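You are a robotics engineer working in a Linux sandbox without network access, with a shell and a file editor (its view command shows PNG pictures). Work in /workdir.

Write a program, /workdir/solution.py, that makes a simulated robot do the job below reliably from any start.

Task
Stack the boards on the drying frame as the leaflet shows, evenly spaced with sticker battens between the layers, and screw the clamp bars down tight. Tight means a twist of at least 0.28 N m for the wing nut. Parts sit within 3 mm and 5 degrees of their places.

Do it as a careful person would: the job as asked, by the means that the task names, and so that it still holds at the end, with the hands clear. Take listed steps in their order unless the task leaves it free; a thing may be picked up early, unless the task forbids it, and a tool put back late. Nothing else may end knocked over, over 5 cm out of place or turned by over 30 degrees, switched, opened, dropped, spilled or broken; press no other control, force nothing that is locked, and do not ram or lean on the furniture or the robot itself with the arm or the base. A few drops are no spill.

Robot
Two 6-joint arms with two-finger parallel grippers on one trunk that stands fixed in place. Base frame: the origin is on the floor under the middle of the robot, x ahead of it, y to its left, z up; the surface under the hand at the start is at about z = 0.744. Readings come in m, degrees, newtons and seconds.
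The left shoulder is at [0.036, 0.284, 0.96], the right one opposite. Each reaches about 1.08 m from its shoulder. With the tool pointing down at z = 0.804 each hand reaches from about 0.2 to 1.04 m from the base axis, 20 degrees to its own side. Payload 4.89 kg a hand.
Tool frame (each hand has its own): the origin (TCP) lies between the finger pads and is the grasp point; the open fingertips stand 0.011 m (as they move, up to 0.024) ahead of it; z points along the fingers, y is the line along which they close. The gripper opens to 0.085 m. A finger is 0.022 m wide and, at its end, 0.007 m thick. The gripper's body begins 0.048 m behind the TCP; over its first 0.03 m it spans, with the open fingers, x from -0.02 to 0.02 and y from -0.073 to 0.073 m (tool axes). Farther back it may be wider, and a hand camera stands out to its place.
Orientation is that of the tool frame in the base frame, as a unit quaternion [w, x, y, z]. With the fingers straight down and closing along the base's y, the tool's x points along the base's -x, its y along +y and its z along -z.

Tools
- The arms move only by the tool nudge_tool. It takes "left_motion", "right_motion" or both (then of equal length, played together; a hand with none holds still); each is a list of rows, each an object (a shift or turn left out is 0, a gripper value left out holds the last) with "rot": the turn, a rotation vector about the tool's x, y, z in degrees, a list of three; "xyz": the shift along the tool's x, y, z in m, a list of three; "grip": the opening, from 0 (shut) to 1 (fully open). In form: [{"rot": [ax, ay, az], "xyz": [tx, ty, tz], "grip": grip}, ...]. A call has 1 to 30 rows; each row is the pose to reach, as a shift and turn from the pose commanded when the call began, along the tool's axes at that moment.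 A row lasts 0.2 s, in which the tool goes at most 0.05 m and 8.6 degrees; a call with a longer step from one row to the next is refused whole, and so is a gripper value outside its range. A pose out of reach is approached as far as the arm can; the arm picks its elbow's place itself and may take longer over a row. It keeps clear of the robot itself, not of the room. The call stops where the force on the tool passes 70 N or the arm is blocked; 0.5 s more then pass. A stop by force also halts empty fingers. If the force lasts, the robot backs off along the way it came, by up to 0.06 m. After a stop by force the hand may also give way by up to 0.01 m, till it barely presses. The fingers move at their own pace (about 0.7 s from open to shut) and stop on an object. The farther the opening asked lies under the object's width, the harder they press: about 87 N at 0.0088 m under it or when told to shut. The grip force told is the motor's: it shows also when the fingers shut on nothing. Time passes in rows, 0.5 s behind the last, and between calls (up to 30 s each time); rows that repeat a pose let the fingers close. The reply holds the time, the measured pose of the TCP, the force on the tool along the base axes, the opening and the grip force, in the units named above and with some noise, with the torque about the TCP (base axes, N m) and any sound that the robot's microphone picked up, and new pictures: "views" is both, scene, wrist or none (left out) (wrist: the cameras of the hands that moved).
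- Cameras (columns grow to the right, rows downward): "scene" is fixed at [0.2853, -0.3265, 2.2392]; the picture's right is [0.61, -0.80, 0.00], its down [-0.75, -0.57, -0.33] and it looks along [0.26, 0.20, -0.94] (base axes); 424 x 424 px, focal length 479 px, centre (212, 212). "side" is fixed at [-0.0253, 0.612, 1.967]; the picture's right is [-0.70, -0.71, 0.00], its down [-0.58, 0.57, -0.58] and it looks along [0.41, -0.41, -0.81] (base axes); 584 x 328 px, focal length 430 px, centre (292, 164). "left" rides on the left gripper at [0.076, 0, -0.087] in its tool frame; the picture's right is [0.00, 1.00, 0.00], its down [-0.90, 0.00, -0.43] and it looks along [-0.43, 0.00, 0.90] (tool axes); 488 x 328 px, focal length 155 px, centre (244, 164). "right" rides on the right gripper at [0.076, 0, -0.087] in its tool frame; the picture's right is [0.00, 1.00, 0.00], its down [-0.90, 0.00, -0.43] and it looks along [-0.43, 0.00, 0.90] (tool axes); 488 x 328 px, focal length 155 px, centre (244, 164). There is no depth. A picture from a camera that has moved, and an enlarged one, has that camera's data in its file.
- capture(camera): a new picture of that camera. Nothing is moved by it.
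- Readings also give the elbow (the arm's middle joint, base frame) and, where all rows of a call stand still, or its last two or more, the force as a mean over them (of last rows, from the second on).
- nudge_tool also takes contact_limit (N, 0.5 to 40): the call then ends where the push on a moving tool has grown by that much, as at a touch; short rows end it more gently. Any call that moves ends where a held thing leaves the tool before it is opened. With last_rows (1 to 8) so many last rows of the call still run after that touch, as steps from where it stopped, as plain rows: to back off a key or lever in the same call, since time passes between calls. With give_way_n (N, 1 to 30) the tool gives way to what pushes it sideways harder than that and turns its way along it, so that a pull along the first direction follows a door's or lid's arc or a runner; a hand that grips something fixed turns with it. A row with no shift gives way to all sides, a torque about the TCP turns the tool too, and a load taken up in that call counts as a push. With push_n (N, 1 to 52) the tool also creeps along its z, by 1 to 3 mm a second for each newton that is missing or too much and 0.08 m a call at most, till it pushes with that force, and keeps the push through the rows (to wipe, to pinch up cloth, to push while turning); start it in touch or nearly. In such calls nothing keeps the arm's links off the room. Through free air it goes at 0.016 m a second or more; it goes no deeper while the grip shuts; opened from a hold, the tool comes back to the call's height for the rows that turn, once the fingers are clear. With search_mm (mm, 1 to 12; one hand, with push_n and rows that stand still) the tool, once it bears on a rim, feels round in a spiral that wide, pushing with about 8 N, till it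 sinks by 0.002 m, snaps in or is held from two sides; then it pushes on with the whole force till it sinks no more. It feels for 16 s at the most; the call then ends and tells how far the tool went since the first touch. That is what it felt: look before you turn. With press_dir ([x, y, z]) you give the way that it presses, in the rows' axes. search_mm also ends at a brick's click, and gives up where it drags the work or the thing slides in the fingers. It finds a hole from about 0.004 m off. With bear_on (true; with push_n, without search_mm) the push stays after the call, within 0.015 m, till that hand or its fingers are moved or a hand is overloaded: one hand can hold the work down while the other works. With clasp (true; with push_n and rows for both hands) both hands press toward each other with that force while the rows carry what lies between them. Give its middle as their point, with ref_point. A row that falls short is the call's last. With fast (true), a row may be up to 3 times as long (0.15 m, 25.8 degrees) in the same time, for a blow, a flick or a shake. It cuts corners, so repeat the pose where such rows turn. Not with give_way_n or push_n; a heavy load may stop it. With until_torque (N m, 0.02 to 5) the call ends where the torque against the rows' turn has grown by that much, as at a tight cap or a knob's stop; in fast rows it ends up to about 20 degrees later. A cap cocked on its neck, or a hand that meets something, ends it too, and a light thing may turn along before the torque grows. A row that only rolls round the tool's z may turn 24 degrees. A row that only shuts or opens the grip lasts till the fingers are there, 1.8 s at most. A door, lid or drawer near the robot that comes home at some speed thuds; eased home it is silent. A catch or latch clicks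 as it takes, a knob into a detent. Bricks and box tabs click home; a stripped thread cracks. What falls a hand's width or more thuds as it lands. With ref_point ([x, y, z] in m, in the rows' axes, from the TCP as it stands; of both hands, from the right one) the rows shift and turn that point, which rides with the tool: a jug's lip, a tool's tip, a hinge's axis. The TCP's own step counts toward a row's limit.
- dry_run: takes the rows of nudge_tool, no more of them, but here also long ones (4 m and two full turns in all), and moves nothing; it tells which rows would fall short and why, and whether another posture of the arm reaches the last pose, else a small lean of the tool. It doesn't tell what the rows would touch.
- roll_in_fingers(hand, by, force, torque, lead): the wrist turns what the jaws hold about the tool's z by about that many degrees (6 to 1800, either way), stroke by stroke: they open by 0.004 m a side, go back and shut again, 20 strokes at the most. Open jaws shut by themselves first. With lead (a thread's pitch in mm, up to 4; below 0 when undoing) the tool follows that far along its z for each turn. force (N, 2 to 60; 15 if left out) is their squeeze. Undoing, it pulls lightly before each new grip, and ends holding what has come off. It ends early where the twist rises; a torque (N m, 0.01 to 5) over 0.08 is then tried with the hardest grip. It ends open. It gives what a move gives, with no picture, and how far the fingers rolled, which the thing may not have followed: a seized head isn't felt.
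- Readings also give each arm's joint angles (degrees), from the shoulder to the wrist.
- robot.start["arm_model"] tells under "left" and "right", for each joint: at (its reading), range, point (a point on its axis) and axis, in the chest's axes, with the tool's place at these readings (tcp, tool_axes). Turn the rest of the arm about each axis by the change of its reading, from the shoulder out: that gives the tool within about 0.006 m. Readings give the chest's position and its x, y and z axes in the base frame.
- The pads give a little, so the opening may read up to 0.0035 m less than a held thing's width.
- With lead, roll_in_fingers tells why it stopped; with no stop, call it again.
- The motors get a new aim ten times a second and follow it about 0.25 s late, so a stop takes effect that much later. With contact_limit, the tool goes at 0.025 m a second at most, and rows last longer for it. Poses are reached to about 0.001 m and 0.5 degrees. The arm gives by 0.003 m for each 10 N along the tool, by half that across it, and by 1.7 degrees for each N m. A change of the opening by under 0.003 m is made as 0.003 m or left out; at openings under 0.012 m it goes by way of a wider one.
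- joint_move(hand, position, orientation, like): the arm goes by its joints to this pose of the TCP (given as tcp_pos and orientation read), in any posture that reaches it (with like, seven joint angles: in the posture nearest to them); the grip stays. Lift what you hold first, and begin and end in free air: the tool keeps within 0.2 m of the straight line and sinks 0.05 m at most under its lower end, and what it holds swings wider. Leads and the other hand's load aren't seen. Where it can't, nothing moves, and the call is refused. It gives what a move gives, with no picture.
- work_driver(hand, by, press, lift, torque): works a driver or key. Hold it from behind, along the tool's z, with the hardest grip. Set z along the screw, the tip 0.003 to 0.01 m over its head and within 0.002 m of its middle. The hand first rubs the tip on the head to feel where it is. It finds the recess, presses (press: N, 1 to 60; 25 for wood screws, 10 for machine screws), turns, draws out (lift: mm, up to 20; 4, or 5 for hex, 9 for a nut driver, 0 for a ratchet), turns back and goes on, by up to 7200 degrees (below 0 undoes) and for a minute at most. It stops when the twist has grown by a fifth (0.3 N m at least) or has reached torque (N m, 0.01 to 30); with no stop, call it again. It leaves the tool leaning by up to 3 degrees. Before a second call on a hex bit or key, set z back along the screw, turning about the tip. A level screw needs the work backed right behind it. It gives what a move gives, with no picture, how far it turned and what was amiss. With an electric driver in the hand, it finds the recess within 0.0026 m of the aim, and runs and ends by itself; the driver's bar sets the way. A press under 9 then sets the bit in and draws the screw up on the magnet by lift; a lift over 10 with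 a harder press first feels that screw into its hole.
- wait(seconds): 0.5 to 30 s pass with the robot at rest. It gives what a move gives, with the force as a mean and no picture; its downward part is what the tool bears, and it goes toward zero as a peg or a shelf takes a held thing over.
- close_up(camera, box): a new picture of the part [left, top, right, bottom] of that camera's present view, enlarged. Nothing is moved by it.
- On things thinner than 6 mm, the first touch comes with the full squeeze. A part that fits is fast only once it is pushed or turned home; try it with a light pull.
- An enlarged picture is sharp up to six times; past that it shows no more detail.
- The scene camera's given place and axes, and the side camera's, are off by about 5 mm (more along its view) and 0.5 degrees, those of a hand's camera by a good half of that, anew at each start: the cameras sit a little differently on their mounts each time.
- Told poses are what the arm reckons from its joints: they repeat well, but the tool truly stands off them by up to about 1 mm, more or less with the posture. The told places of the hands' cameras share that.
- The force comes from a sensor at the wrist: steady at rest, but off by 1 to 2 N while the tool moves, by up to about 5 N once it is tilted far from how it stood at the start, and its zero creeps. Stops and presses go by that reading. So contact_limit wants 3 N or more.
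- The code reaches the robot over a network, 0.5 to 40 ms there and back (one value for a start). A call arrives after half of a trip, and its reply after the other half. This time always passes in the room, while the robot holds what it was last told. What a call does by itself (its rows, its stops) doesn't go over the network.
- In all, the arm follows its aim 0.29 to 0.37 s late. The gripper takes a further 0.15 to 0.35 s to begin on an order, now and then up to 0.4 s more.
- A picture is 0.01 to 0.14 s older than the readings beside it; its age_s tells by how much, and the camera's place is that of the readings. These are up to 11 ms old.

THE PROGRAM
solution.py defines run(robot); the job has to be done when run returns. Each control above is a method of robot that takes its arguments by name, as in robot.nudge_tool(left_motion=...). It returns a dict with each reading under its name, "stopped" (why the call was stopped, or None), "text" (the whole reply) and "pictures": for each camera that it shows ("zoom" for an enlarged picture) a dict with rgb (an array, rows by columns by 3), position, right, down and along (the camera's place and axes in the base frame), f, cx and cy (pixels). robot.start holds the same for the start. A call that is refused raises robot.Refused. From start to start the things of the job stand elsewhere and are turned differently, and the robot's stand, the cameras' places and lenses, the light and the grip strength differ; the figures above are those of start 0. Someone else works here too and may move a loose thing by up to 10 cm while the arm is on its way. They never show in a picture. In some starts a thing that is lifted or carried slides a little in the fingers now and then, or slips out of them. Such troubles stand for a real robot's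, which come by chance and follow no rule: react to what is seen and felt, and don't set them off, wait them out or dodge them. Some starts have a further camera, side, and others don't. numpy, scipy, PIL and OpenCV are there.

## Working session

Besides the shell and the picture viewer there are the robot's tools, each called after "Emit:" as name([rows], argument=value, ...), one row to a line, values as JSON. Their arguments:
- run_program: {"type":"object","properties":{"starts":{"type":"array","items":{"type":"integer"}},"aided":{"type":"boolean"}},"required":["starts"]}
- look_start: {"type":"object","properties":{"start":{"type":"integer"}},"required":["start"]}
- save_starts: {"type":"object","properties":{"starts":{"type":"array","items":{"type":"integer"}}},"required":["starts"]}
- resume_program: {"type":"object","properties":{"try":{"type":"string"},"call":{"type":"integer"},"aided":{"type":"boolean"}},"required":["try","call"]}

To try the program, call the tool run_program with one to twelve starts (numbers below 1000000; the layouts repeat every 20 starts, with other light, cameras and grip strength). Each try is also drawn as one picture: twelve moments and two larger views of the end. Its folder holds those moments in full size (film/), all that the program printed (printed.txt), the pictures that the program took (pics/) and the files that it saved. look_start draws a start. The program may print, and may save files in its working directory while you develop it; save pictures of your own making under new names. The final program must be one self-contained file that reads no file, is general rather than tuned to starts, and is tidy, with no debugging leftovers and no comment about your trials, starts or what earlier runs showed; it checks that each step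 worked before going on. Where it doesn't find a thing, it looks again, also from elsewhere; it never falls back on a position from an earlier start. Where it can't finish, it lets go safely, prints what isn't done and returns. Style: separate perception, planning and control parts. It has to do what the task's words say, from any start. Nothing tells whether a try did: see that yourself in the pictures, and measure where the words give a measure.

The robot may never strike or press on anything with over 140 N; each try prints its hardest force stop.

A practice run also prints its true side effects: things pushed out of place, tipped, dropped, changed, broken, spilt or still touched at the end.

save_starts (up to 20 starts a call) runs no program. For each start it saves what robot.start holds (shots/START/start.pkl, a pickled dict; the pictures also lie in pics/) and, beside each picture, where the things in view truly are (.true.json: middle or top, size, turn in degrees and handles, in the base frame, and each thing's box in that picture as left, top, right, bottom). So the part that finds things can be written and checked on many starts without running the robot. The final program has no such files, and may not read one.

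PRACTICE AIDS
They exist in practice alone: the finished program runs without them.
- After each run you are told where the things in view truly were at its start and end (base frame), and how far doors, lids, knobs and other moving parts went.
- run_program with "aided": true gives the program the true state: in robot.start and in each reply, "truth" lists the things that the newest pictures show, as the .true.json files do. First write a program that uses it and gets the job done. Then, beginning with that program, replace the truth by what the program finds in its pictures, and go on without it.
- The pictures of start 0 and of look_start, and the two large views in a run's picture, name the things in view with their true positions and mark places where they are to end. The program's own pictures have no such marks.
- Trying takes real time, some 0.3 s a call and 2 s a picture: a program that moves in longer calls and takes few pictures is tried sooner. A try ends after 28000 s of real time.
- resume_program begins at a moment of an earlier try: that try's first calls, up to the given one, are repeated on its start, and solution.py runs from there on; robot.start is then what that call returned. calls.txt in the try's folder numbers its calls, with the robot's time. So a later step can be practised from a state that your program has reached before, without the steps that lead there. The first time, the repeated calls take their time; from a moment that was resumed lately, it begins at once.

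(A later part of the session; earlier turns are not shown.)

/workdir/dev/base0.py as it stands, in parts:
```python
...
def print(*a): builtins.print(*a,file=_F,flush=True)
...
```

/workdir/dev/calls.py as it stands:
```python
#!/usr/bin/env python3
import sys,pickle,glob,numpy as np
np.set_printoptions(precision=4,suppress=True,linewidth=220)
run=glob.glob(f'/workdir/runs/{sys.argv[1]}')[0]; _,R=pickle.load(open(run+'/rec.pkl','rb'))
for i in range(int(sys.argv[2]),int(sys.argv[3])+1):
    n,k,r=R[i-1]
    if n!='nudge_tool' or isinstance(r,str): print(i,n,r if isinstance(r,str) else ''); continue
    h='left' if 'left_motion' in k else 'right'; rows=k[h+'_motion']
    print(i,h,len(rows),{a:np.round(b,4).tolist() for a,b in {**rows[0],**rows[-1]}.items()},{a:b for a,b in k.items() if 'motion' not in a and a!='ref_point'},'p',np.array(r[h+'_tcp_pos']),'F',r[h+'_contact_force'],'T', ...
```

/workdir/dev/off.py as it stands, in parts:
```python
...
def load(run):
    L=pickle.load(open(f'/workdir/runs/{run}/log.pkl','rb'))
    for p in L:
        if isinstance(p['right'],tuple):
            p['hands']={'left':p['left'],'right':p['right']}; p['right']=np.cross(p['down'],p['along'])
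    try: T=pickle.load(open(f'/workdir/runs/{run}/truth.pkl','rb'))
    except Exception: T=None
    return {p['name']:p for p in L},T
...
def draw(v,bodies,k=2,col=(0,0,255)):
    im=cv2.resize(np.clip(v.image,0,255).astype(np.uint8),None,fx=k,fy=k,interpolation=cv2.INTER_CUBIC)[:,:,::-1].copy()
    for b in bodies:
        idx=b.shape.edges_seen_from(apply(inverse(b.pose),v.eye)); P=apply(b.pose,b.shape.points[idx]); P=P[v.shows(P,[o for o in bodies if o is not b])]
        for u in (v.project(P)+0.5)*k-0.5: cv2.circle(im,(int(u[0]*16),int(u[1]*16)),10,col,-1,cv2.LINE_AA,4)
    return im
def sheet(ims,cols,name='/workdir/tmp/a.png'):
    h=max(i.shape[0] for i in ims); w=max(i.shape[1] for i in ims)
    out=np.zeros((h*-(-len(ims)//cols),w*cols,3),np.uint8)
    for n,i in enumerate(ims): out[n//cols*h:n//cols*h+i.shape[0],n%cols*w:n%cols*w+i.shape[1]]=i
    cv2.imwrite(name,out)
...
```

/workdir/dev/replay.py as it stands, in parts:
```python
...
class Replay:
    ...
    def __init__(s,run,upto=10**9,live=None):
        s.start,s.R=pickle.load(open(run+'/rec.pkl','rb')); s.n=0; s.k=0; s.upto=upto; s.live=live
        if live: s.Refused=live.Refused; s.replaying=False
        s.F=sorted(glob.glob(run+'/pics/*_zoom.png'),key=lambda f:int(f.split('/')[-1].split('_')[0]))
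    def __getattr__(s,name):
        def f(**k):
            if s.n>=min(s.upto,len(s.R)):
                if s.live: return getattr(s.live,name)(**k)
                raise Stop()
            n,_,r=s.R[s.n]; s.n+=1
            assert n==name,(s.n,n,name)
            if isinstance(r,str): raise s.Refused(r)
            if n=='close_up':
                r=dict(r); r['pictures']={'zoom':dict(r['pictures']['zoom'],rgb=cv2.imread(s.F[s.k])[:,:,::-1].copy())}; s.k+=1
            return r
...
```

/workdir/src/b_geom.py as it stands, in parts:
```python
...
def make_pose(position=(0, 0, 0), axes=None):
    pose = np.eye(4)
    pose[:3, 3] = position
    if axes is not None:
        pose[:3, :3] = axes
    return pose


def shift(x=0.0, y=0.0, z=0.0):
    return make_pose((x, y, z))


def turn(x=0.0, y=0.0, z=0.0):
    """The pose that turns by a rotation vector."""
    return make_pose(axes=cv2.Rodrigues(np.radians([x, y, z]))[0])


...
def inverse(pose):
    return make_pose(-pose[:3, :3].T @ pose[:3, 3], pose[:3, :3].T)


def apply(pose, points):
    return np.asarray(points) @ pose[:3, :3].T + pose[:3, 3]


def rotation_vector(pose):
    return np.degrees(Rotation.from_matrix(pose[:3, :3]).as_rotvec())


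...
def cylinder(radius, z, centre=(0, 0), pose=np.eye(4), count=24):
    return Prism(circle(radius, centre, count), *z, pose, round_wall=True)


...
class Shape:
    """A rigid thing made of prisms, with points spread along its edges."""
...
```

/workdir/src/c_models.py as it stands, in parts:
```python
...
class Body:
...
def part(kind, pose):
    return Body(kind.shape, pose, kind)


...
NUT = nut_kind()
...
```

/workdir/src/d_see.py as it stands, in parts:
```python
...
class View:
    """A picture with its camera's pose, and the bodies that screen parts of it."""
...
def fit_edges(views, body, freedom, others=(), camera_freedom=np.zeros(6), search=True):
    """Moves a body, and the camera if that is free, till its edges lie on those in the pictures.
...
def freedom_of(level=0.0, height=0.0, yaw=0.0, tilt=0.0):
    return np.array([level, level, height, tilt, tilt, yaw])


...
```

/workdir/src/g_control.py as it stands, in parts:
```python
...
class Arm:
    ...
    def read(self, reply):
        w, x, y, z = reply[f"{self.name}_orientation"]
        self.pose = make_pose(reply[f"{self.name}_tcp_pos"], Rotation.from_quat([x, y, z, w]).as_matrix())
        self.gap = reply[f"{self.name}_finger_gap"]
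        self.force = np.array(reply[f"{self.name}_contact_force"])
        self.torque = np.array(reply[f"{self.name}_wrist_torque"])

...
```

View /workdir/tmp/a.png

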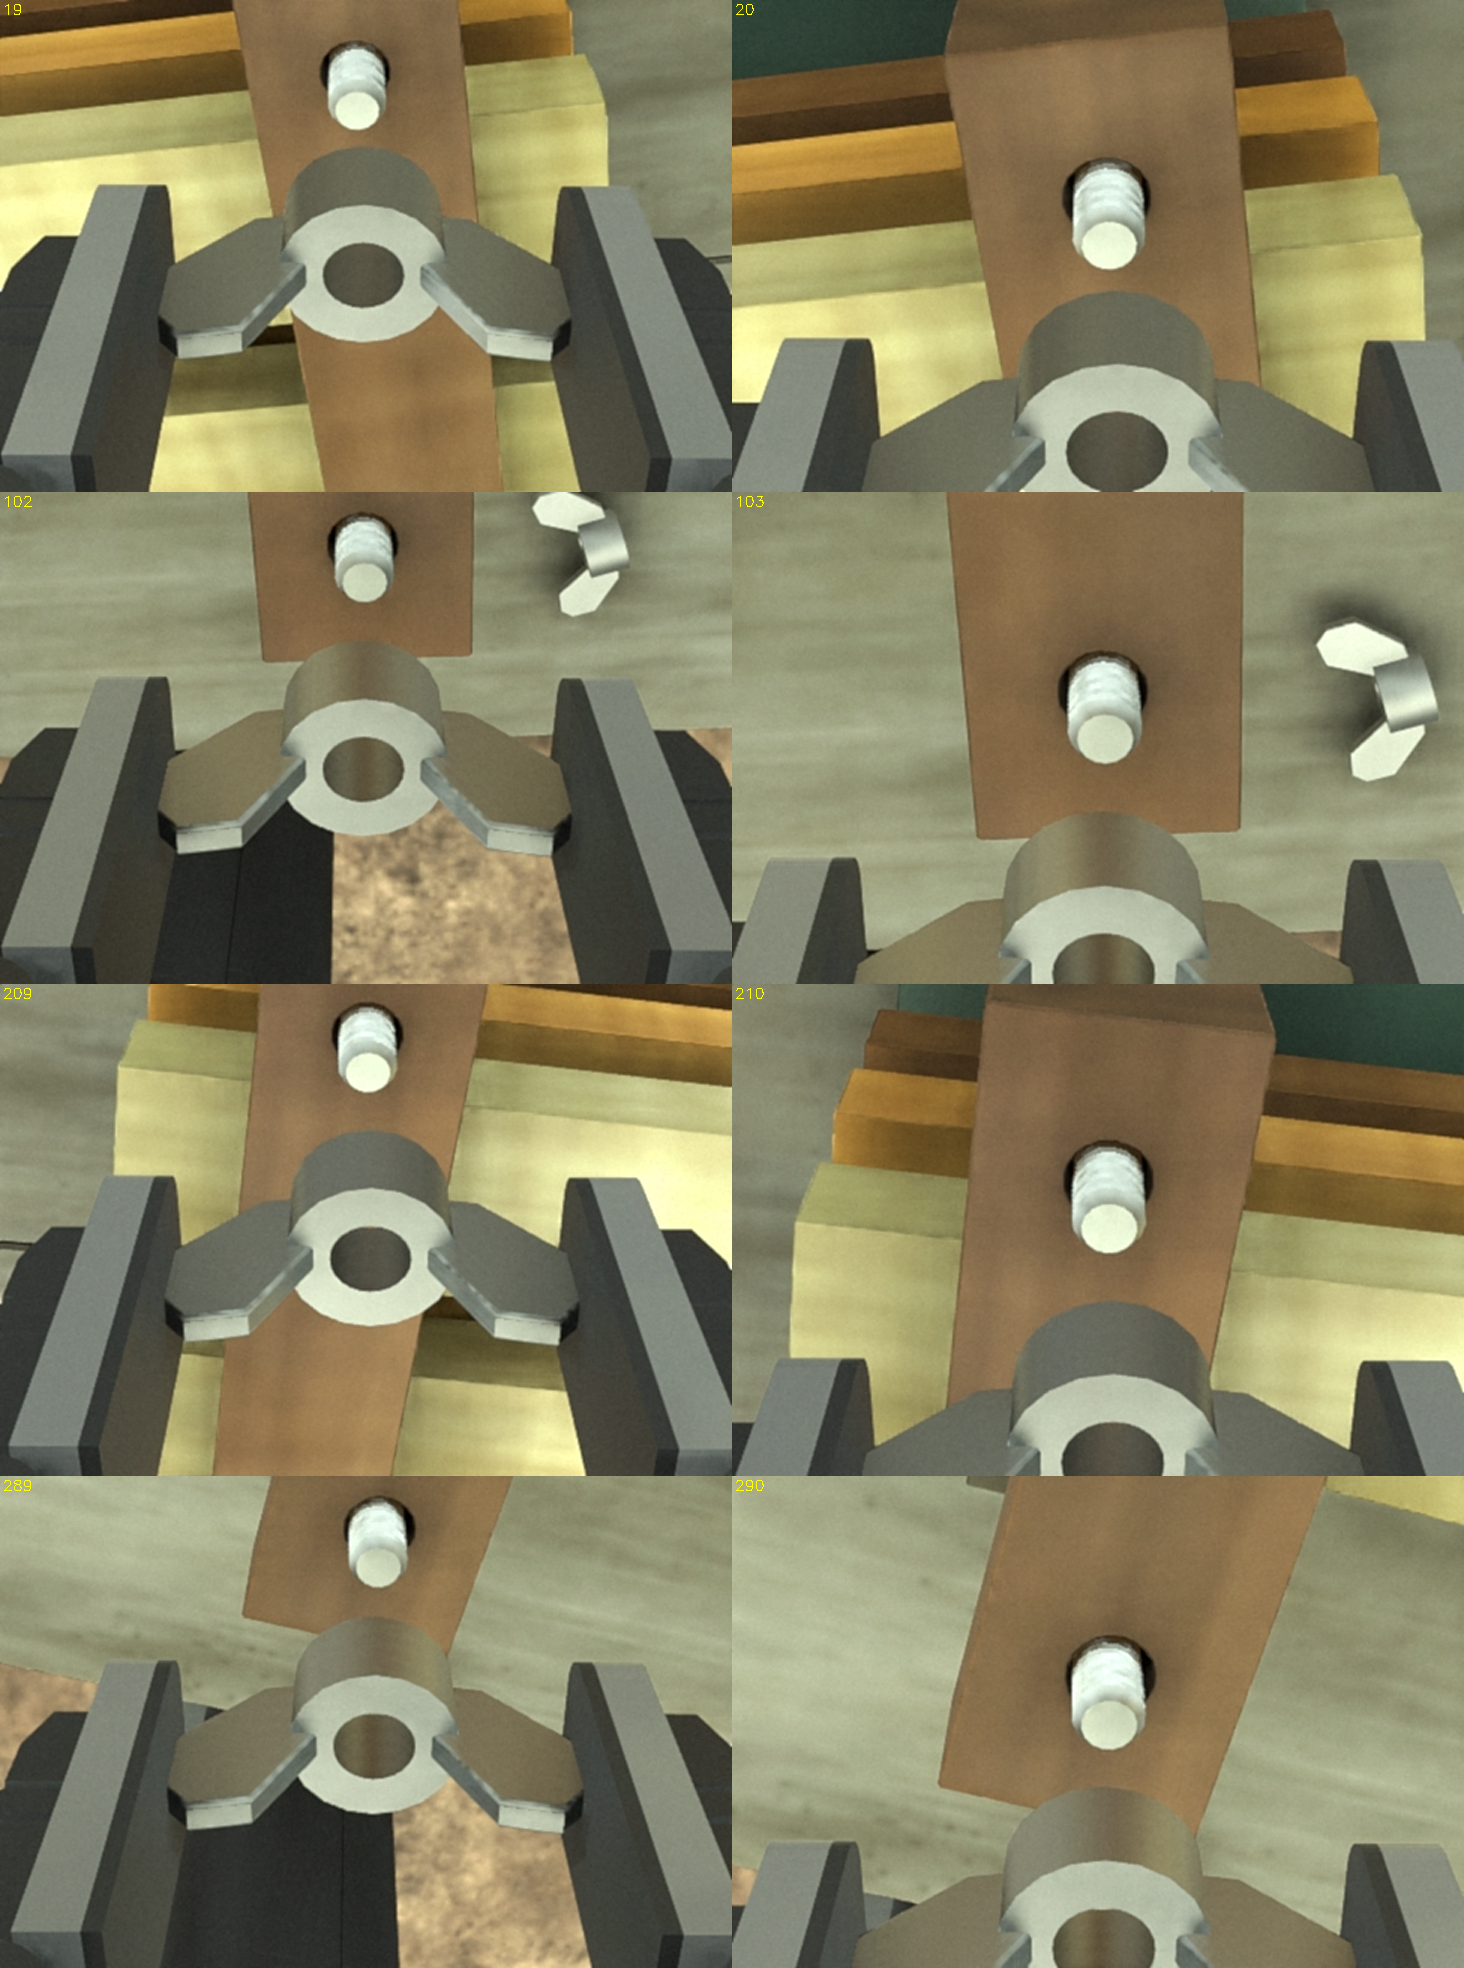

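```bash
cd /workdir && cat > dev/t7.py <<'EOF'
exec(open('/workdir/dev/off.py').read())
run='/workdir/runs/018_start2'
S=pickle.load(open('/workdir/tmp/state_013_486.pkl','rb'))
_,R=pickle.load(open(run+'/rec.pkl','rb')); F=sorted(glob.glob(run+'/pics/*_zoom.png'),key=lambda f:int(f.split('/')[-1].split('_')[0]))
idx=[i+1 for i,r in enumerate(R) if r[0]=='close_up']; F=F[-len(idx):]
def view(n,arm):
    p=dict(R[n-1][2]['pictures']['zoom'],rgb=cv2.imread(F[idx.index(n)])[:,:,::-1].copy()); return View(p,S['corr'][arm])
def tool(n,arm):
    while R[n-1][0]!='nudge_tool': n-=1
    r=R[n-1][2]; w,x,y,z=r[arm+'_orientation']; return make_pose(r[arm+'_tcp_pos'],Rotation.from_quat([x,y,z,w]).as_matrix())
TIP=Shape([cylinder(0.004,(-0.008,-0.002)),cylinder(0.003,(-0.0001,0))],spacing=0.002)
ims=[]
for n,arm,tip in ((20,'right',[0.7699945167309978, -0.1349890044578845, 0.8995797434386882]),(103,'right',[0.5597481378330299, -0.13126837448735512, 0.8995797434386882]),(210,'left',[0.7723772311523476, 0.08296331437438088, 0.8995797434386882]),(290,'left',[0.5622928318541016, 0.08572712440956179, 0.8995797434386882])):
    T=tool(n,arm); print(arm,S['corr'][arm][:3,3]*1000,rotation_vector(S['corr'][arm]))
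    for m in (n-1,n):
        v=view(m,arm); b=Body(TIP,shift(*tip))
        f=fit_edges([v],b,freedom_of(0.0015)); f=fit_edges([v],f.body,freedom_of(0.0005))
        print(m,'tip err (tool axes)',(f.body.position-tip)@T[:3,:3]*1000,round(f.support,2),'tip in tool',apply(inverse(T),f.body.position)*1000)
        if m==n-1:
            nut=part(NUT,T@shift(z=0.0297)@turn(x=180))
            for fr in ((0.002, 0.0003, 0.002, 1, 6, 3),(0.002, 0.002, 0.002, 1, 6, 3)):
                g=fit_edges([v],nut,fr); g=fit_edges([v],g.body,np.array(fr)*0.5,search=False); L=inverse(T)@g.body.pose
                print('   nut',L[:3,3]*1000,rotation_vector(turn(x=180)@L),round(g.support,2))
            ims.append(draw(v,[f.body,g.body],k=2))
sheet(ims,2)
EOF
python3 dev/t7.py
```

```text
right [-1.225 -5.512 12.632] [-0.253 -0.356 -0.184]
19 tip err (tool axes) [0.072 0.661 0.   ] 0.95 tip in tool [-3.803 -0.095 58.013]
   nut [-0.6    0.328 30.043] [0.013 1.156 0.033] 0.93
   nut [-0.623  0.341 30.056] [-0.026  1.242  0.024] 0.93
20 tip err (tool axes) [0.142 0.665 0.   ] 0.9 tip in tool [-3.733 -0.091 58.013]
right [-1.225 -5.512 12.632] [-0.253 -0.356 -0.184]
102 tip err (tool axes) [0.563 0.577 0.001] 0.97 tip in tool [-0.074  1.082 57.62 ]
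   nut [-0.52   0.366 30.072] [ 0.876  0.746 -0.514] 0.92
   nut [-0.515  0.374 30.066] [ 0.834  0.744 -0.475] 0.92
103 tip err (tool axes) [0.613 0.666 0.001] 0.94 tip in tool [-0.024  1.172 57.62 ]
left [-0.117  0.631 -1.385] [-0.034  0.03   0.072]
209 tip err (tool axes) [ 0.003 -1.687 -0.003] 0.64 tip in tool [-471.638 -719.767  248.238]
   nut [-0.   0.  29.7] [-0. -0. -0.] 0.0
   nut [-0.   0.  29.7] [-0. -0. -0.] 0.0
210 tip err (tool axes) [-0.241 -2.51  -0.006] 0.69 tip in tool [-471.882 -720.59   248.236]
left [-0.117  0.631 -1.385] [-0.034  0.03   0.072]
289 tip err (tool axes) [-0.277 -2.548 -0.006] 0.55 tip in tool [-261.84  -717.344  248.662]
   nut [-0.   0.  29.7] [-0. -0. -0.] 0.0
   nut [-0.   0.  29.7] [-0. -0. -0.] 0.0
290 tip err (tool axes) [-0.559 -2.625 -0.006] 0.6 tip in tool [-262.122 -717.422  248.661]
```

View /workdir/tmp/a.png

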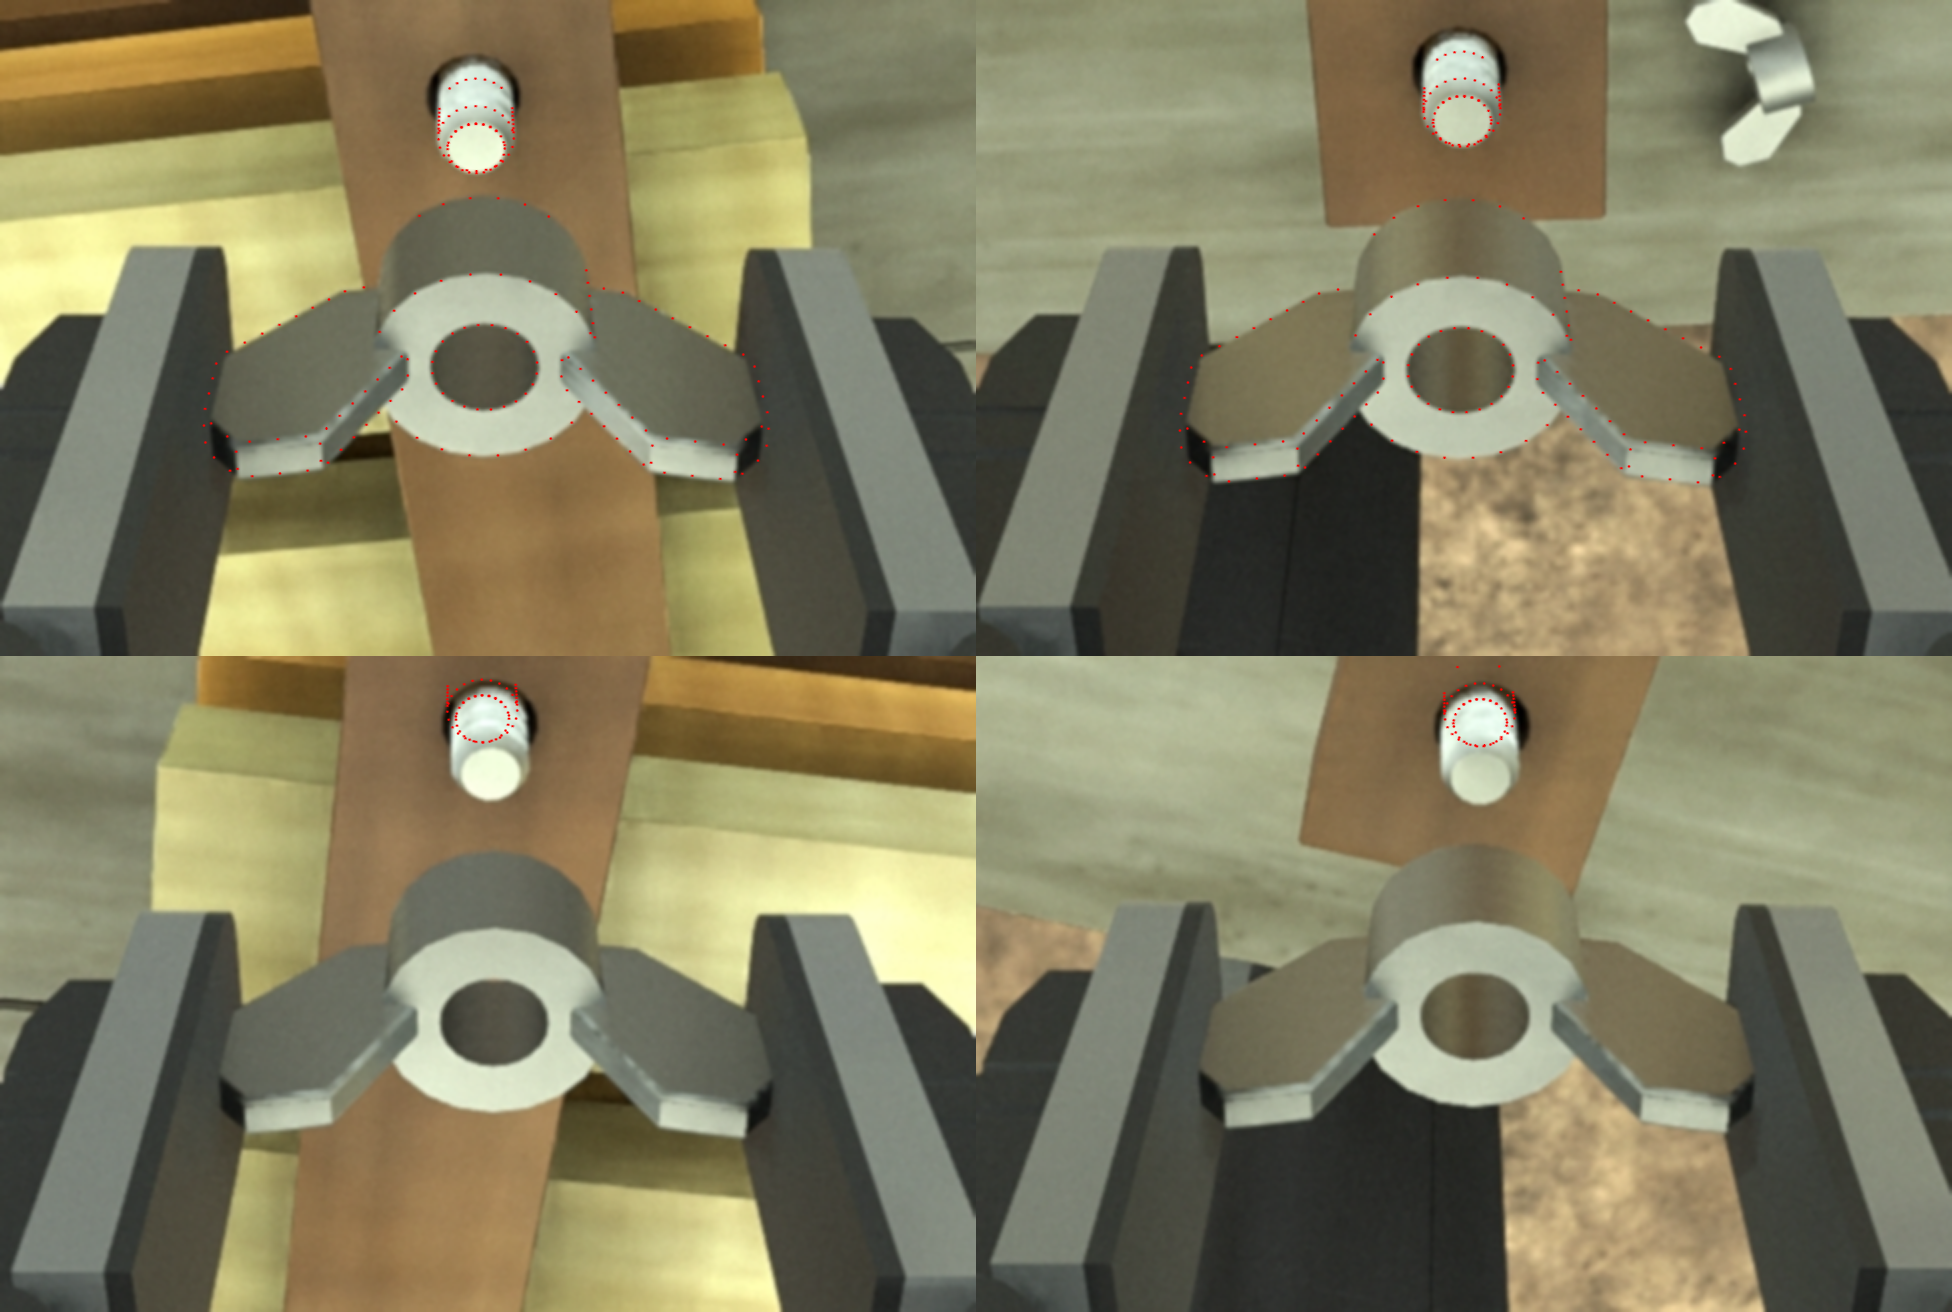

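```bash
cd /workdir && sed -i "s/(210,'left'/(210,'right'/; s/(290,'left'/(290,'right'/" dev/t7.py && python3 dev/t7.py; python3 dev/calls.py 018_start2 16 22;  python3 dev/calls.py 018_start2 87 96; python3 dev/calls.py 018_start2 174 183
```

```text
right [-1.225 -5.512 12.632] [-0.253 -0.356 -0.184]
19 tip err (tool axes) [0.072 0.661 0.   ] 0.95 tip in tool [-3.803 -0.095 58.013]
   nut [-0.6    0.328 30.043] [0.013 1.156 0.033] 0.93
   nut [-0.623  0.341 30.056] [-0.026  1.242  0.024] 0.93
20 tip err (tool axes) [0.142 0.665 0.   ] 0.9 tip in tool [-3.733 -0.091 58.013]
right [-1.225 -5.512 12.632] [-0.253 -0.356 -0.184]
102 tip err (tool axes) [0.563 0.577 0.001] 0.97 tip in tool [-0.074  1.082 57.62 ]
   nut [-0.52   0.366 30.072] [ 0.876  0.746 -0.514] 0.92
   nut [-0.515  0.374 30.066] [ 0.834  0.744 -0.475] 0.92
103 tip err (tool axes) [0.613 0.666 0.001] 0.94 tip in tool [-0.024  1.172 57.62 ]
right [-1.225 -5.512 12.632] [-0.253 -0.356 -0.184]
209 tip err (tool axes) [0.146 0.245 0.   ] 0.96 tip in tool [ 0.848  0.058 57.82 ]
   nut [ 0.353  0.023 29.954] [ 0.147  0.899 -0.448] 0.92
   nut [ 0.289  0.044 30.048] [ 0.029  0.828 -0.365] 0.92
210 tip err (tool axes) [0.156 0.323 0.   ] 0.93 tip in tool [ 0.858  0.136 57.82 ]
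right [-1.225 -5.512 12.632] [-0.253 -0.356 -0.184]
289 tip err (tool axes) [0.068 0.161 0.001] 0.91 tip in tool [-0.224  1.167 57.025]
   nut [ 0.207  0.106 29.893] [ 0.59   1.007 -0.588] 0.91
   nut [ 0.17   0.09  29.966] [ 0.725  0.877 -0.658] 0.91
290 tip err (tool axes) [0.111 0.163 0.001] 0.89 tip in tool [-0.181  1.168 57.025]
16 close_up 
17 right 30 {'xyz': [0.0404, 0.0011, 0.0897], 'rot': [-0.0, 0.0, -219.2562]} {} p [ 0.7736 -0.1363  0.9599] F [-1.0, -0.4, 2.1] T [0.05, -0.18, 0.01] gap 0.042 44.9 
18 right 2 {'xyz': [0.0, 0.0, 0.0022], 'rot': [0.0, -0.0, -0.0]} {} p [ 0.7736 -0.1363  0.9576] F [-0.7, -0.4, 2.2] T [0.05, -0.13, 0.01] gap 0.042 44.1 
19 close_up 
20 close_up 
21 right 4 {'xyz': [0.0, 0.0, 0.0254], 'rot': [0.0, 0.0, 0.0]} {} p [ 0.7733 -0.1365  0.932 ] F [-0.7, -0.1, 1.8] T [0.01, -0.13, 0.01] gap 0.042 44.1 
22 right 2 {'xyz': [-0.0022, 0.0001, 0.0], 'rot': [0.0, 0.0, 0.0]} {} p [ 0.7713 -0.1368  0.9321] F [-0.4, -0.3, 1.4] T [0.06, -0.1, 0.01] gap 0.042 44.9 
87 right 4 {'xyz': [0.0, -0.0, -0.008], 'rot': [0.0, 0.0, 0.0]} {} p [ 0.7698 -0.1365  0.9384] F [-0.5, -0.4, 1.5] T [0.06, -0.11, -0.02] gap 0.042 44.7 
88 close_up 
89 right 2 {'xyz': [0.0033, -0.0018, 0.0066], 'rot': [-0.0082, -0.1142, 0.0723]} {} p [ 0.7729 -0.1351  0.9321] F [-0.9, -0.5, 1.9] T [0.07, -0.17, 0.0] gap 0.042 43.7 
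90 right 2 {} {'push_n': 5, 'search_mm': 4} p [ 0.7712 -0.1352  0.9268] F [-0.2, 0.2, 2.2] T [0.08, -0.13, -0.01] gap 0.042 44.0 stopped in row 2 (right hand):
91 close_up 
92 right 4 {'xyz': [0.0, 0.0001, -0.008], 'rot': [0.0, 0.0, 0.0]} {} p [ 0.7714 -0.1353  0.9345] F [-0.9, 0.0, 1.4] T [-0.01, -0.15, -0.01] gap 0.042 43.9 
93 close_up 
94 right 2 {'xyz': [-0.0009, 0.0021, 0.0035], 'rot': [0.441, -0.2615, 0.0642]} {} p [ 0.7703 -0.1375  0.9309] F [-0.7, 0.3, 1.6] T [-0.04, -0.13, 0.0] gap 0.042 44.1 
95 right 2 {} {'push_n': 5, 'search_mm': 4} p [ 0.7712 -0.1358  0.9269] F [-0.3, 0.8, 2.4] T [0.01, -0.19, 0.0] gap 0.042 44.4 stopped in row 2 (right hand):
96 close_up 
174 right 4 {'xyz': [0.0001, 0.0001, -0.008], 'rot': [0.0, 0.0, 0.0]} {} p [ 0.5596 -0.1333  0.9384] F [-1.0, -0.3, 1.3] T [0.06, -0.18, -0.02] gap 0.042 43.9 
175 close_up 
176 right 2 {'xyz': [0.0028, -0.0027, 0.0073], 'rot': [0.4482, -0.3574, -0.2687]} {} p [ 0.5622 -0.1302  0.9311] F [-0.8, -0.4, 2.5] T [0.05, -0.15, 0.01] gap 0.042 43.9 
177 right 2 {} {'push_n': 5, 'search_mm': 4} p [ 0.5582 -0.1326  0.9266] F [0.3, 4.7, 14.1] T [0.0, -0.12, -0.01] gap 0.042 44.3 
178 close_up 
179 right 4 {'xyz': [0.0, -0.0, -0.008], 'rot': [0.0, 0.0, 0.0]} {} p [ 0.5571 -0.1346  0.9295] F [-1.1, 0.8, 1.7] T [-0.04, -0.22, -0.01] gap 0.042 44.3 
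180 close_up 
181 right 2 {'xyz': [0.0017, 0.0007, 0.0033], 'rot': [-0.118, -0.1112, -0.3832]} {} p [ 0.559  -0.1346  0.9275] F [-2.3, 2.9, 3.0] T [0.15, -0.14, -0.02] gap 0.042 44.3 
182 right 2 {} {'push_n': 5, 'search_mm': 4} p [ 0.5605 -0.135   0.9272] F [-0.8, 0.7, 2.7] T [0.06, -0.2, 0.0] gap 0.042 44.5 stopped in row 2 (right hand):
183 close_up 
```

```bash
cd /workdir && cut -c1-200 runs/017_start2/out.txt | grep -v stroke | head -150
```

```text
[0 0s] SLOT 15 wing nut
[3 724s]   nut [0.8, 0.61] True [ 0.4508 -0.0177  0.7396] 0.97 [0.1 0.1 0. ]mm [0.   0.   0.13]deg
[5 724s]   grasp 0.01 right [0.     0.     0.0302] [-0.  0. -1.] 0.055799999999999995 room 0.0122 roll 30
[7 728s]   still there 0.93 0.9 [ 0.1 -0.2  0.4]mm [0. 0. 0.]deg
[13 736s]   load 0.91 0.98 [-0.   0.4  0.7]mm [-0.07 -0.81 -0.01]deg gap 0.042
[16 742s]   load 0.96 1.0 [0.2 0.1 0.5]mm [0.46 0.06 0.39]deg gap 0.042
[17 742s]   frame 0.86 [0.4 0.3 0. ]mm [0.   0.   0.05]deg
[21 751s]   load 1.0 1.0 [ 0.4 -0.3 -0.3]mm [-0.25 -0.19 -0.25]deg gap 0.042
[24 755s]     ~ stopped in row 10 (right hand): touch
[25 756s]     ~ stopped in row 3 (right hand): touch
[26 758s]     ~ stopped in row 3 (right hand): touch
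[26 758s]   on rod [-0.2 -1.1  2.4] [0.7 0.5 2.8]mm [-0.13 -0.22 -0.06]deg
[27 764s]   started [-1.3 -0.6  3.7] [ 0.1  -0.62  0.04] [-0.0003 -0.0001 -0.0035]
[28 766s]   pulled [ 1.7  0.  -7.6] [ 0.08 -0.29  0.01] [-0.0002 -0.0002 -0.0034]
[53 831s] SLOT 16 wing nut
[57 835s]   nut [0.85, 0.85] False [ 0.5568 -0.2163  0.7486] 0.97 [ 0.  -0.3  0.1]mm [-1.03  0.    3.18]deg
[58 835s]   grasp 12.28 right [-0.0177  0.0005  0.0093] [ 0.0621  0.3363 -0.9397] 0.055799999999999995 room 0.0086 roll -79
[60 840s]   still there 0.9 0.85 [-0.8  0.3 -1.1]mm [0. 0. 0.]deg
[66 849s]   load 0.94 0.99 [-1.1  0.5 -1.6]mm [ 0.16  0.2  -0.15]deg gap 0.042
[67 849s]   put down [ 0.5565 -0.3074  0.7486] [ 0.1786  0.3028 -0.9362] -69
[70 860s]   load 0.86 0.93 [ 0.2 -0.1  0.2]mm [ 0.5  -0.09 -0.02]deg gap 0.042
[72 863s]   down 0.0007 [-0.8  0.2  3.3]
[78 870s]   nut [0.78, 0.71] False [ 0.5597 -0.309   0.7486] 0.92 [ 0.1  0.2 -0.1]mm [-0.03  0.01  0.26]deg
[80 870s]   grasp 9.1 right [-0.0144  0.0051  0.0153] [ 0. -0. -1.] 0.055799999999999995 room 0.025 roll 120
[82 878s]   still there 0.95 0.99 [ 0.2 -0.7 -0.3]mm [0. 0. 0.]deg
[87 886s] SETBACK the fingers did not close on the wing nut [ 0.5678 -0.295   0.7661]
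[87 886s] SLOT 16 wing nut
[91 890s]   nut [0.79, 0.72] False [ 0.5607 -0.3097  0.7486] 0.97 [0.  0.1 0. ]mm [ 0.19 -0.07  0.88]deg
[93 890s]   grasp 10.55 right [-0.0143  0.0052  0.0153] [ 0. -0. -1.] 0.055799999999999995 room 0.025 roll 120
[95 894s]   still there 0.93 0.93 [-0.1 -0.1  0. ]mm [0. 0. 0.]deg
[100 902s] SETBACK the fingers did not close on the wing nut [ 0.5688 -0.2962  0.766 ]
[100 902s] SLOT 16 wing nut
[104 906s]   nut [0.83, 0.58] False [ 0.4838 -0.2027  0.7486] 1.0 [ 0.   0.  -0.2]mm [-0.13  0.    2.33]deg
[106 906s]   grasp 8.42 right [-0.0175  0.0008  0.0261] [ 0.1435 -0.5553 -0.8192] 0.055799999999999995 room 0.0024 roll 109
[108 910s]   still there 0.75 0.72 [-0.2 -0.8  0.2]mm [0. 0. 0.]deg
[113 918s]   load 0.98 0.99 [-0.1 -0.3  0.3]mm [-0.19  0.13 -0.04]deg gap 0.042
[114 918s]   put down [ 0.5146 -0.3525  0.7396] [ 0.3607  0.6026 -0.7119] 84
[117 925s]   load 0.97 1.0 [-0.5  0.3  0.1]mm [-0.19 -0.32 -0.26]deg gap 0.042
[119 929s]     ~ stopped in row 8 (right hand): touch
[120 930s]     ~ stopped in row 3 (right hand): touch
[121 931s]     ~ stopped in row 3 (right hand): touch
[121 931s]   down 0.0011 [-1.2 -0.1  0.9]
[127 938s]   nut [0.72, 0.64] True [ 0.5141 -0.3531  0.7396] 0.98 [0.2 0.  0. ]mm [ 0.    0.   -0.02]deg
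[128 938s]   grasp 0.04 right [0.     0.     0.0302] [ 0. -0. -1.] 0.055799999999999995 room 0.025 roll 112
[130 942s]   still there 0.94 0.92 [-0.1 -0.5  0.3]mm [0. 0. 0.]deg
[134 948s]   load 0.97 1.0 [-0.1 -0.1  0.9]mm [ 0.11  1.02 -0.03]deg gap 0.042
[137 956s]   load 0.99 1.0 [ 0.1 -0.3  0.1]mm [ 0.13 -0.13 -0.4 ]deg gap 0.042
[138 956s]   frame 0.81 [-0.5 -0.2  0. ]mm [ 0.    0.   -0.02]deg
[141 961s]   load 0.98 0.98 [0.2 0.3 0. ]mm [-0.03  0.08  0.55]deg gap 0.042
[144 966s]     ~ stopped in row 9 (right hand): touch
[145 967s]     ~ stopped in row 4 (right hand): touch
[146 968s]     ~ stopped in row 4 (right hand): touch
[146 968s]   on rod [-1.7  0.1  3.1] [-0.1 -0.   0.9]mm [-0.35 -0.22 -0.21]deg
[147 975s]   started [2.3 0.  2. ] [ 0.06 -0.27 -0.01] [ 0.0001 -0.0005 -0.001 ]
[148 976s]   pulled [-0.8 -0.4  1.8] [ 0.05 -0.15 -0.01] [-0.0007 -0.0007  0.0019]
[151 982s]   load 0.99 1.0 [ 1.4 -0.2 -0.1]mm [-0.01 -5.27 -0.68]deg gap 0.042
[152 982s]   frame 0.72 [-0.   0.3  0. ]mm [0.   0.   0.06]deg
[152 982s] SETBACK the wing nut has turned in the fingers [ 0.5318 -0.1604  1.0493]
[153 982s]   put down [ 0.6506 -0.311   0.7396] [ 0.0629  0.0391 -0.9973] -33
[155 985s]   load 0.97 1.0 [-0.1 -0.3 -0.2]mm [-0.38 -0.22  0.41]deg gap 0.042
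[157 988s]   down 0.0004 [-1.4 -0.7  4.9]
[159 991s] SLOT 16 wing nut
[163 995s]   nut [0.77, 0.61] True [ 0.6517 -0.3093  0.7396] 0.99 [0.1 0.1 0. ]mm [ 0.    0.   -0.07]deg
[165 995s]   grasp 0.0 right [0.     0.     0.0302] [-0.  0. -1.] 0.055799999999999995 room 0.025 roll -32
[167 998s]   still there 0.95 0.96 [-0.2  0.2  0.5]mm [0. 0. 0.]deg
[173 1006s]   load 0.96 1.0 [-0.7  0.8  0.8]mm [ 0.19 -0.75 -0.01]deg gap 0.042
[176 1011s]   load 1.0 1.0 [ 0.3 -0.3 -0.5]mm [-0.28 -0.27 -0.11]deg gap 0.042
[177 1011s]   frame 0.69 [-0.   0.3  0. ]mm [ 0.    0.   -0.06]deg
[180 1016s]   load 0.99 0.99 [ 0.4 -0.5  0.1]mm [-0.33  0.11  0.35]deg gap 0.042
[183 1021s]     ~ stopped in row 10 (right hand): touch
[184 1022s]     ~ stopped in row 4 (right hand): touch
[185 1023s]     ~ stopped in row 3 (right hand): touch
[185 1023s]   on rod [-1.2  0.4  3.1] [-0.1  0.   1.4]mm [-0.34  0.01  0.6 ]deg
[186 1030s]   started [ 1.  -2.4  4.7] [-0.04 -0.29 -0.01] [ 0.001  -0.0008 -0.0015]
[187 1032s]   pulled [-0.9 -0.6  1.6] [ 0.1  -0.17 -0.02] [-0.0003  0.0001  0.0014]
[190 1037s]   load 0.99 1.0 [-1.5  0.1  0.2]mm [ 0.06  4.69 -0.5 ]deg gap 0.042
[191 1037s]   frame 0.7 [-0.5 -0.2  0. ]mm [ 0.  0. -0.]deg
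[191 1037s] SETBACK the wing nut has turned in the fingers [ 0.5306 -0.1597  1.0494]
[192 1037s]   put down [ 0.6493 -0.3106  0.7396] [ 0.0702  0.0053 -0.9975] -2
[194 1040s]   load 0.98 1.0 [-0.5  0.1 -0. ]mm [0.43 0.23 0.4 ]deg gap 0.042
[196 1044s]   down 0.0005 [-1.5 -0.1  4.9]
[198 1046s] SLOT 16 wing nut
[202 1050s]   nut [0.83, 0.75] True [ 0.6495 -0.309   0.7396] 0.98 [-0.  0.  0.]mm [ 0.    0.   -0.22]deg
[203 1050s]   grasp 0.01 right [0.     0.     0.0302] [ 0.  0. -1.] 0.055799999999999995 room 0.025 roll -1
[205 1053s]   still there 0.95 0.99 [-0.2  0.1  0.4]mm [0. 0. 0.]deg
[211 1062s]   load 0.98 1.0 [-0.   0.4  0.6]mm [ 0.33 -0.66  0.19]deg gap 0.042
[214 1066s]   load 0.99 1.0 [ 0.2  0.3 -0. ]mm [-0.28 -0.23 -0.44]deg gap 0.042
[215 1066s]   frame 0.69 [0.1 0.4 0. ]mm [ 0.  0. -0.]deg
[218 1072s]   load 0.99 0.98 [-0.2 -0.5  0.2]mm [-0.17  0.21  0.45]deg gap 0.042
[221 1076s]     ~ stopped in row 9 (right hand): touch
[222 1078s]     ~ stopped in row 4 (right hand): touch
[223 1079s]     ~ stopped in row 4 (right hand): touch
[223 1079s]   on rod [-0.8  1.   2.6] [-0.1 -0.4  0.4]mm [-0.22  0.47  0.34]deg
[224 1086s]   started [1.8 0.3 4.4] [-0.01 -0.36 -0.01] [ 0.0015 -0.0011 -0.0009]
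[225 1088s]   pulled [-1.3 -0.1  1.9] [ 0.02 -0.22 -0.03] [ 0.0013 -0.0011  0.0021]
[228 1093s]   load 1.0 1.0 [-1.7  0.3 -0.1]mm [ 0.03  5.24 -0.55]deg gap 0.042
[229 1093s]   frame 0.72 [0.2 0.2 0. ]mm [0.   0.   0.04]deg
[229 1093s] SETBACK the wing nut has turned in the fingers [ 0.5309 -0.1607  1.0488]
[230 1093s]   put down [ 0.6488 -0.3119  0.7396] [ 0.0855  0.0004 -0.9963] -2
[232 1096s]   load 0.97 1.0 [-0.2 -0.1 -0.1]mm [0.46 0.21 0.53]deg gap 0.042
[234 1099s]   down 0.0009 [-1.4 -0.1  2.9]
[236 1102s] SLOT 16 wing nut
[240 1106s]   nut [0.82, 0.75] True [ 0.6488 -0.3109  0.7396] 1.0 [0.1 0.3 0. ]mm [ 0.    0.   -0.19]deg
[241 1106s]   grasp 0.01 right [0.     0.     0.0302] [ 0.  0. -1.] 0.055799999999999995 room 0.025 roll -2
[243 1108s]   still there 0.95 0.99 [-0.1  0.   0.3]mm [0. 0. 0.]deg
[249 1117s]   load 0.98 1.0 [-0.6  0.2  0.4]mm [-0.46 -0.65  0.03]deg gap 0.042
[252 1121s]   load 0.99 1.0 [0.5 0.4 0. ]mm [-0.43 -0.3  -0.52]deg gap 0.042
[253 1121s]   frame 0.8 [ 0.4 -0.4  0. ]mm [ 0.    0.   -0.06]deg
[256 1127s]   load 0.98 1.0 [ 0.1 -0.6  0.3]mm [-0.13  0.17  0.57]deg gap 0.042
[259 1132s]     ~ stopped in row 10 (right hand): touch
[260 1133s]     ~ stopped in row 3 (right hand): touch
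[261 1134s]     ~ stopped in row 4 (right hand): touch
[261 1134s]   on rod [-1.5 -0.3  3.4] [-0.1  0.5  1.2]mm [-0.01 -0.34  0.4 ]deg
[262 1141s]   started [ 2.1 -2.1  4.7] [-0.1  -0.37 -0.01] [ 0.0006 -0.0009 -0.0013]
[263 1143s]   pulled [-1.2 -0.3  2.1] [ 0.04 -0.2  -0.03] [-0.0003 -0.0007  0.002 ]
[266 1148s]   load 1.0 1.0 [-1.2  0.3 -0.1]mm [ 0.26  3.98 -0.65]deg gap 0.042
[267 1148s]   frame 0.7 [-0.  -0.5  0. ]mm [ 0.   0.  -0.1]deg
[267 1148s] SETBACK the wing nut has turned in the fingers [ 0.5309 -0.1591  1.0493]
[268 1148s]   put down [ 0.6498 -0.3098  0.7396] [ 0.0581  0.0123 -0.9982] -2
[270 1151s]   load 0.96 1.0 [-0.4 -0.   0. ]mm [0.64 0.27 0.56]deg gap 0.042
[272 1154s]   down 0.0007 [-0.7 -0.1  5.1]
[274 1157s] SLOT 16 wing nut
[278 1160s]   nut [0.81, 0.74] True [ 0.6486 -0.3084  0.7396] 0.99 [-0.1 -0.1  0. ]mm [ 0.    0.   -0.39]deg
[279 1160s]   grasp 0.01 right [0.     0.     0.0302] [ 0.  0. -1.] 0.055799999999999995 room 0.025 roll -1
[281 1164s]   still there 0.95 0.99 [-0.  -0.1  0.5]mm [0. 0. 0.]deg
[286 1171s]   load 0.97 1.0 [-0.5  0.6  1. ]mm [-0.42 -0.48 -0.22]deg gap 0.042
[289 1176s]   load 0.99 1.0 [ 0.8 -0.3 -0.3]mm [ 0.01 -0.63 -0.23]deg gap 0.042
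[290 1176s]   frame 0.77 [-0.4  1.   0. ]mm [0.   0.   0.16]deg
[293 1181s]   load 0.99 0.99 [-0.3 -0.2  0.1]mm [-0.37  0.41  0.47]deg gap 0.042
[296 1186s]     ~ stopped in row 10 (right hand): touch
[297 1187s]     ~ stopped in row 4 (right hand): touch
[298 1188s]     ~ stopped in row 3 (right hand): touch
[298 1188s]   on rod [-0.7 -0.3  3.2] [ 0.1 -0.1  0.7]mm [ 0.34 -0.01  0.02]deg
[299 1195s]   started [ 2.2 -2.1  2.2] [ 0.01 -0.24 -0.03] [ 0.0012 -0.0006 -0.0006]
[300 1197s]   pulled [-1.1 -0.4  2.2] [ 0.06 -0.19 -0.03] [-0.0002  0.0002  0.0034]
[303 1202s]   load 0.99 1.0 [-1.3  0.3 -0.1]mm [ 0.2   5.49 -0.64]deg gap 0.042
[304 1202s]   frame 0.63 [-0.2 -0.3  0. ]mm [ 0.   0.  -0.1]deg
[304 1202s] SETBACK the wing nut has turned in the fingers [ 0.5303 -0.1601  1.0493]
[305 1202s]   put down [ 0.6489 -0.3106  0.7396] [ 0.0856  0.0092 -0.9963] -2
[307 1205s]   load 0.96 1.0 [-0.4  0.1  0. ]mm [0.38 0.32 0.53]deg gap 0.042
[309 1208s]   down 0.0007 [-1.3 -1.1  4.4]
[311 1211s] SLOT 16 wing nut
[315 1214s]   nut [0.82, 0.74] True [ 0.6483 -0.3074  0.7396] 0.99 [0.1 0.  0. ]mm [ 0.    0.   -0.37]deg
[316 1214s]   grasp 0.01 right [0.     0.     0.0302] [ 0.  0. -1.] 0.055799999999999995 room 0.025 roll -1
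[318 1218s]   still there 0.95 1.0 [-0.1  0.2  0.5]mm [0. 0. 0.]deg
[324 1226s]   load 0.96 1.0 [-0.3  0.1  0.7]mm [-0.3  -0.56  0.19]deg gap 0.042
[327 1230s]   load 0.99 1.0 [0.3 0.3 0.3]mm [-0.24 -0.56 -0.72]deg gap 0.042
[328 1230s]   frame 0.7 [0.1 0.1 0. ]mm [0.   0.   0.01]deg
[331 1236s]   load 0.99 1.0 [ 0.5 -0.3  0.2]mm [0.19 0.14 0.71]deg gap 0.042
[334 1240s]     ~ stopped in row 10 (right hand): touch
```

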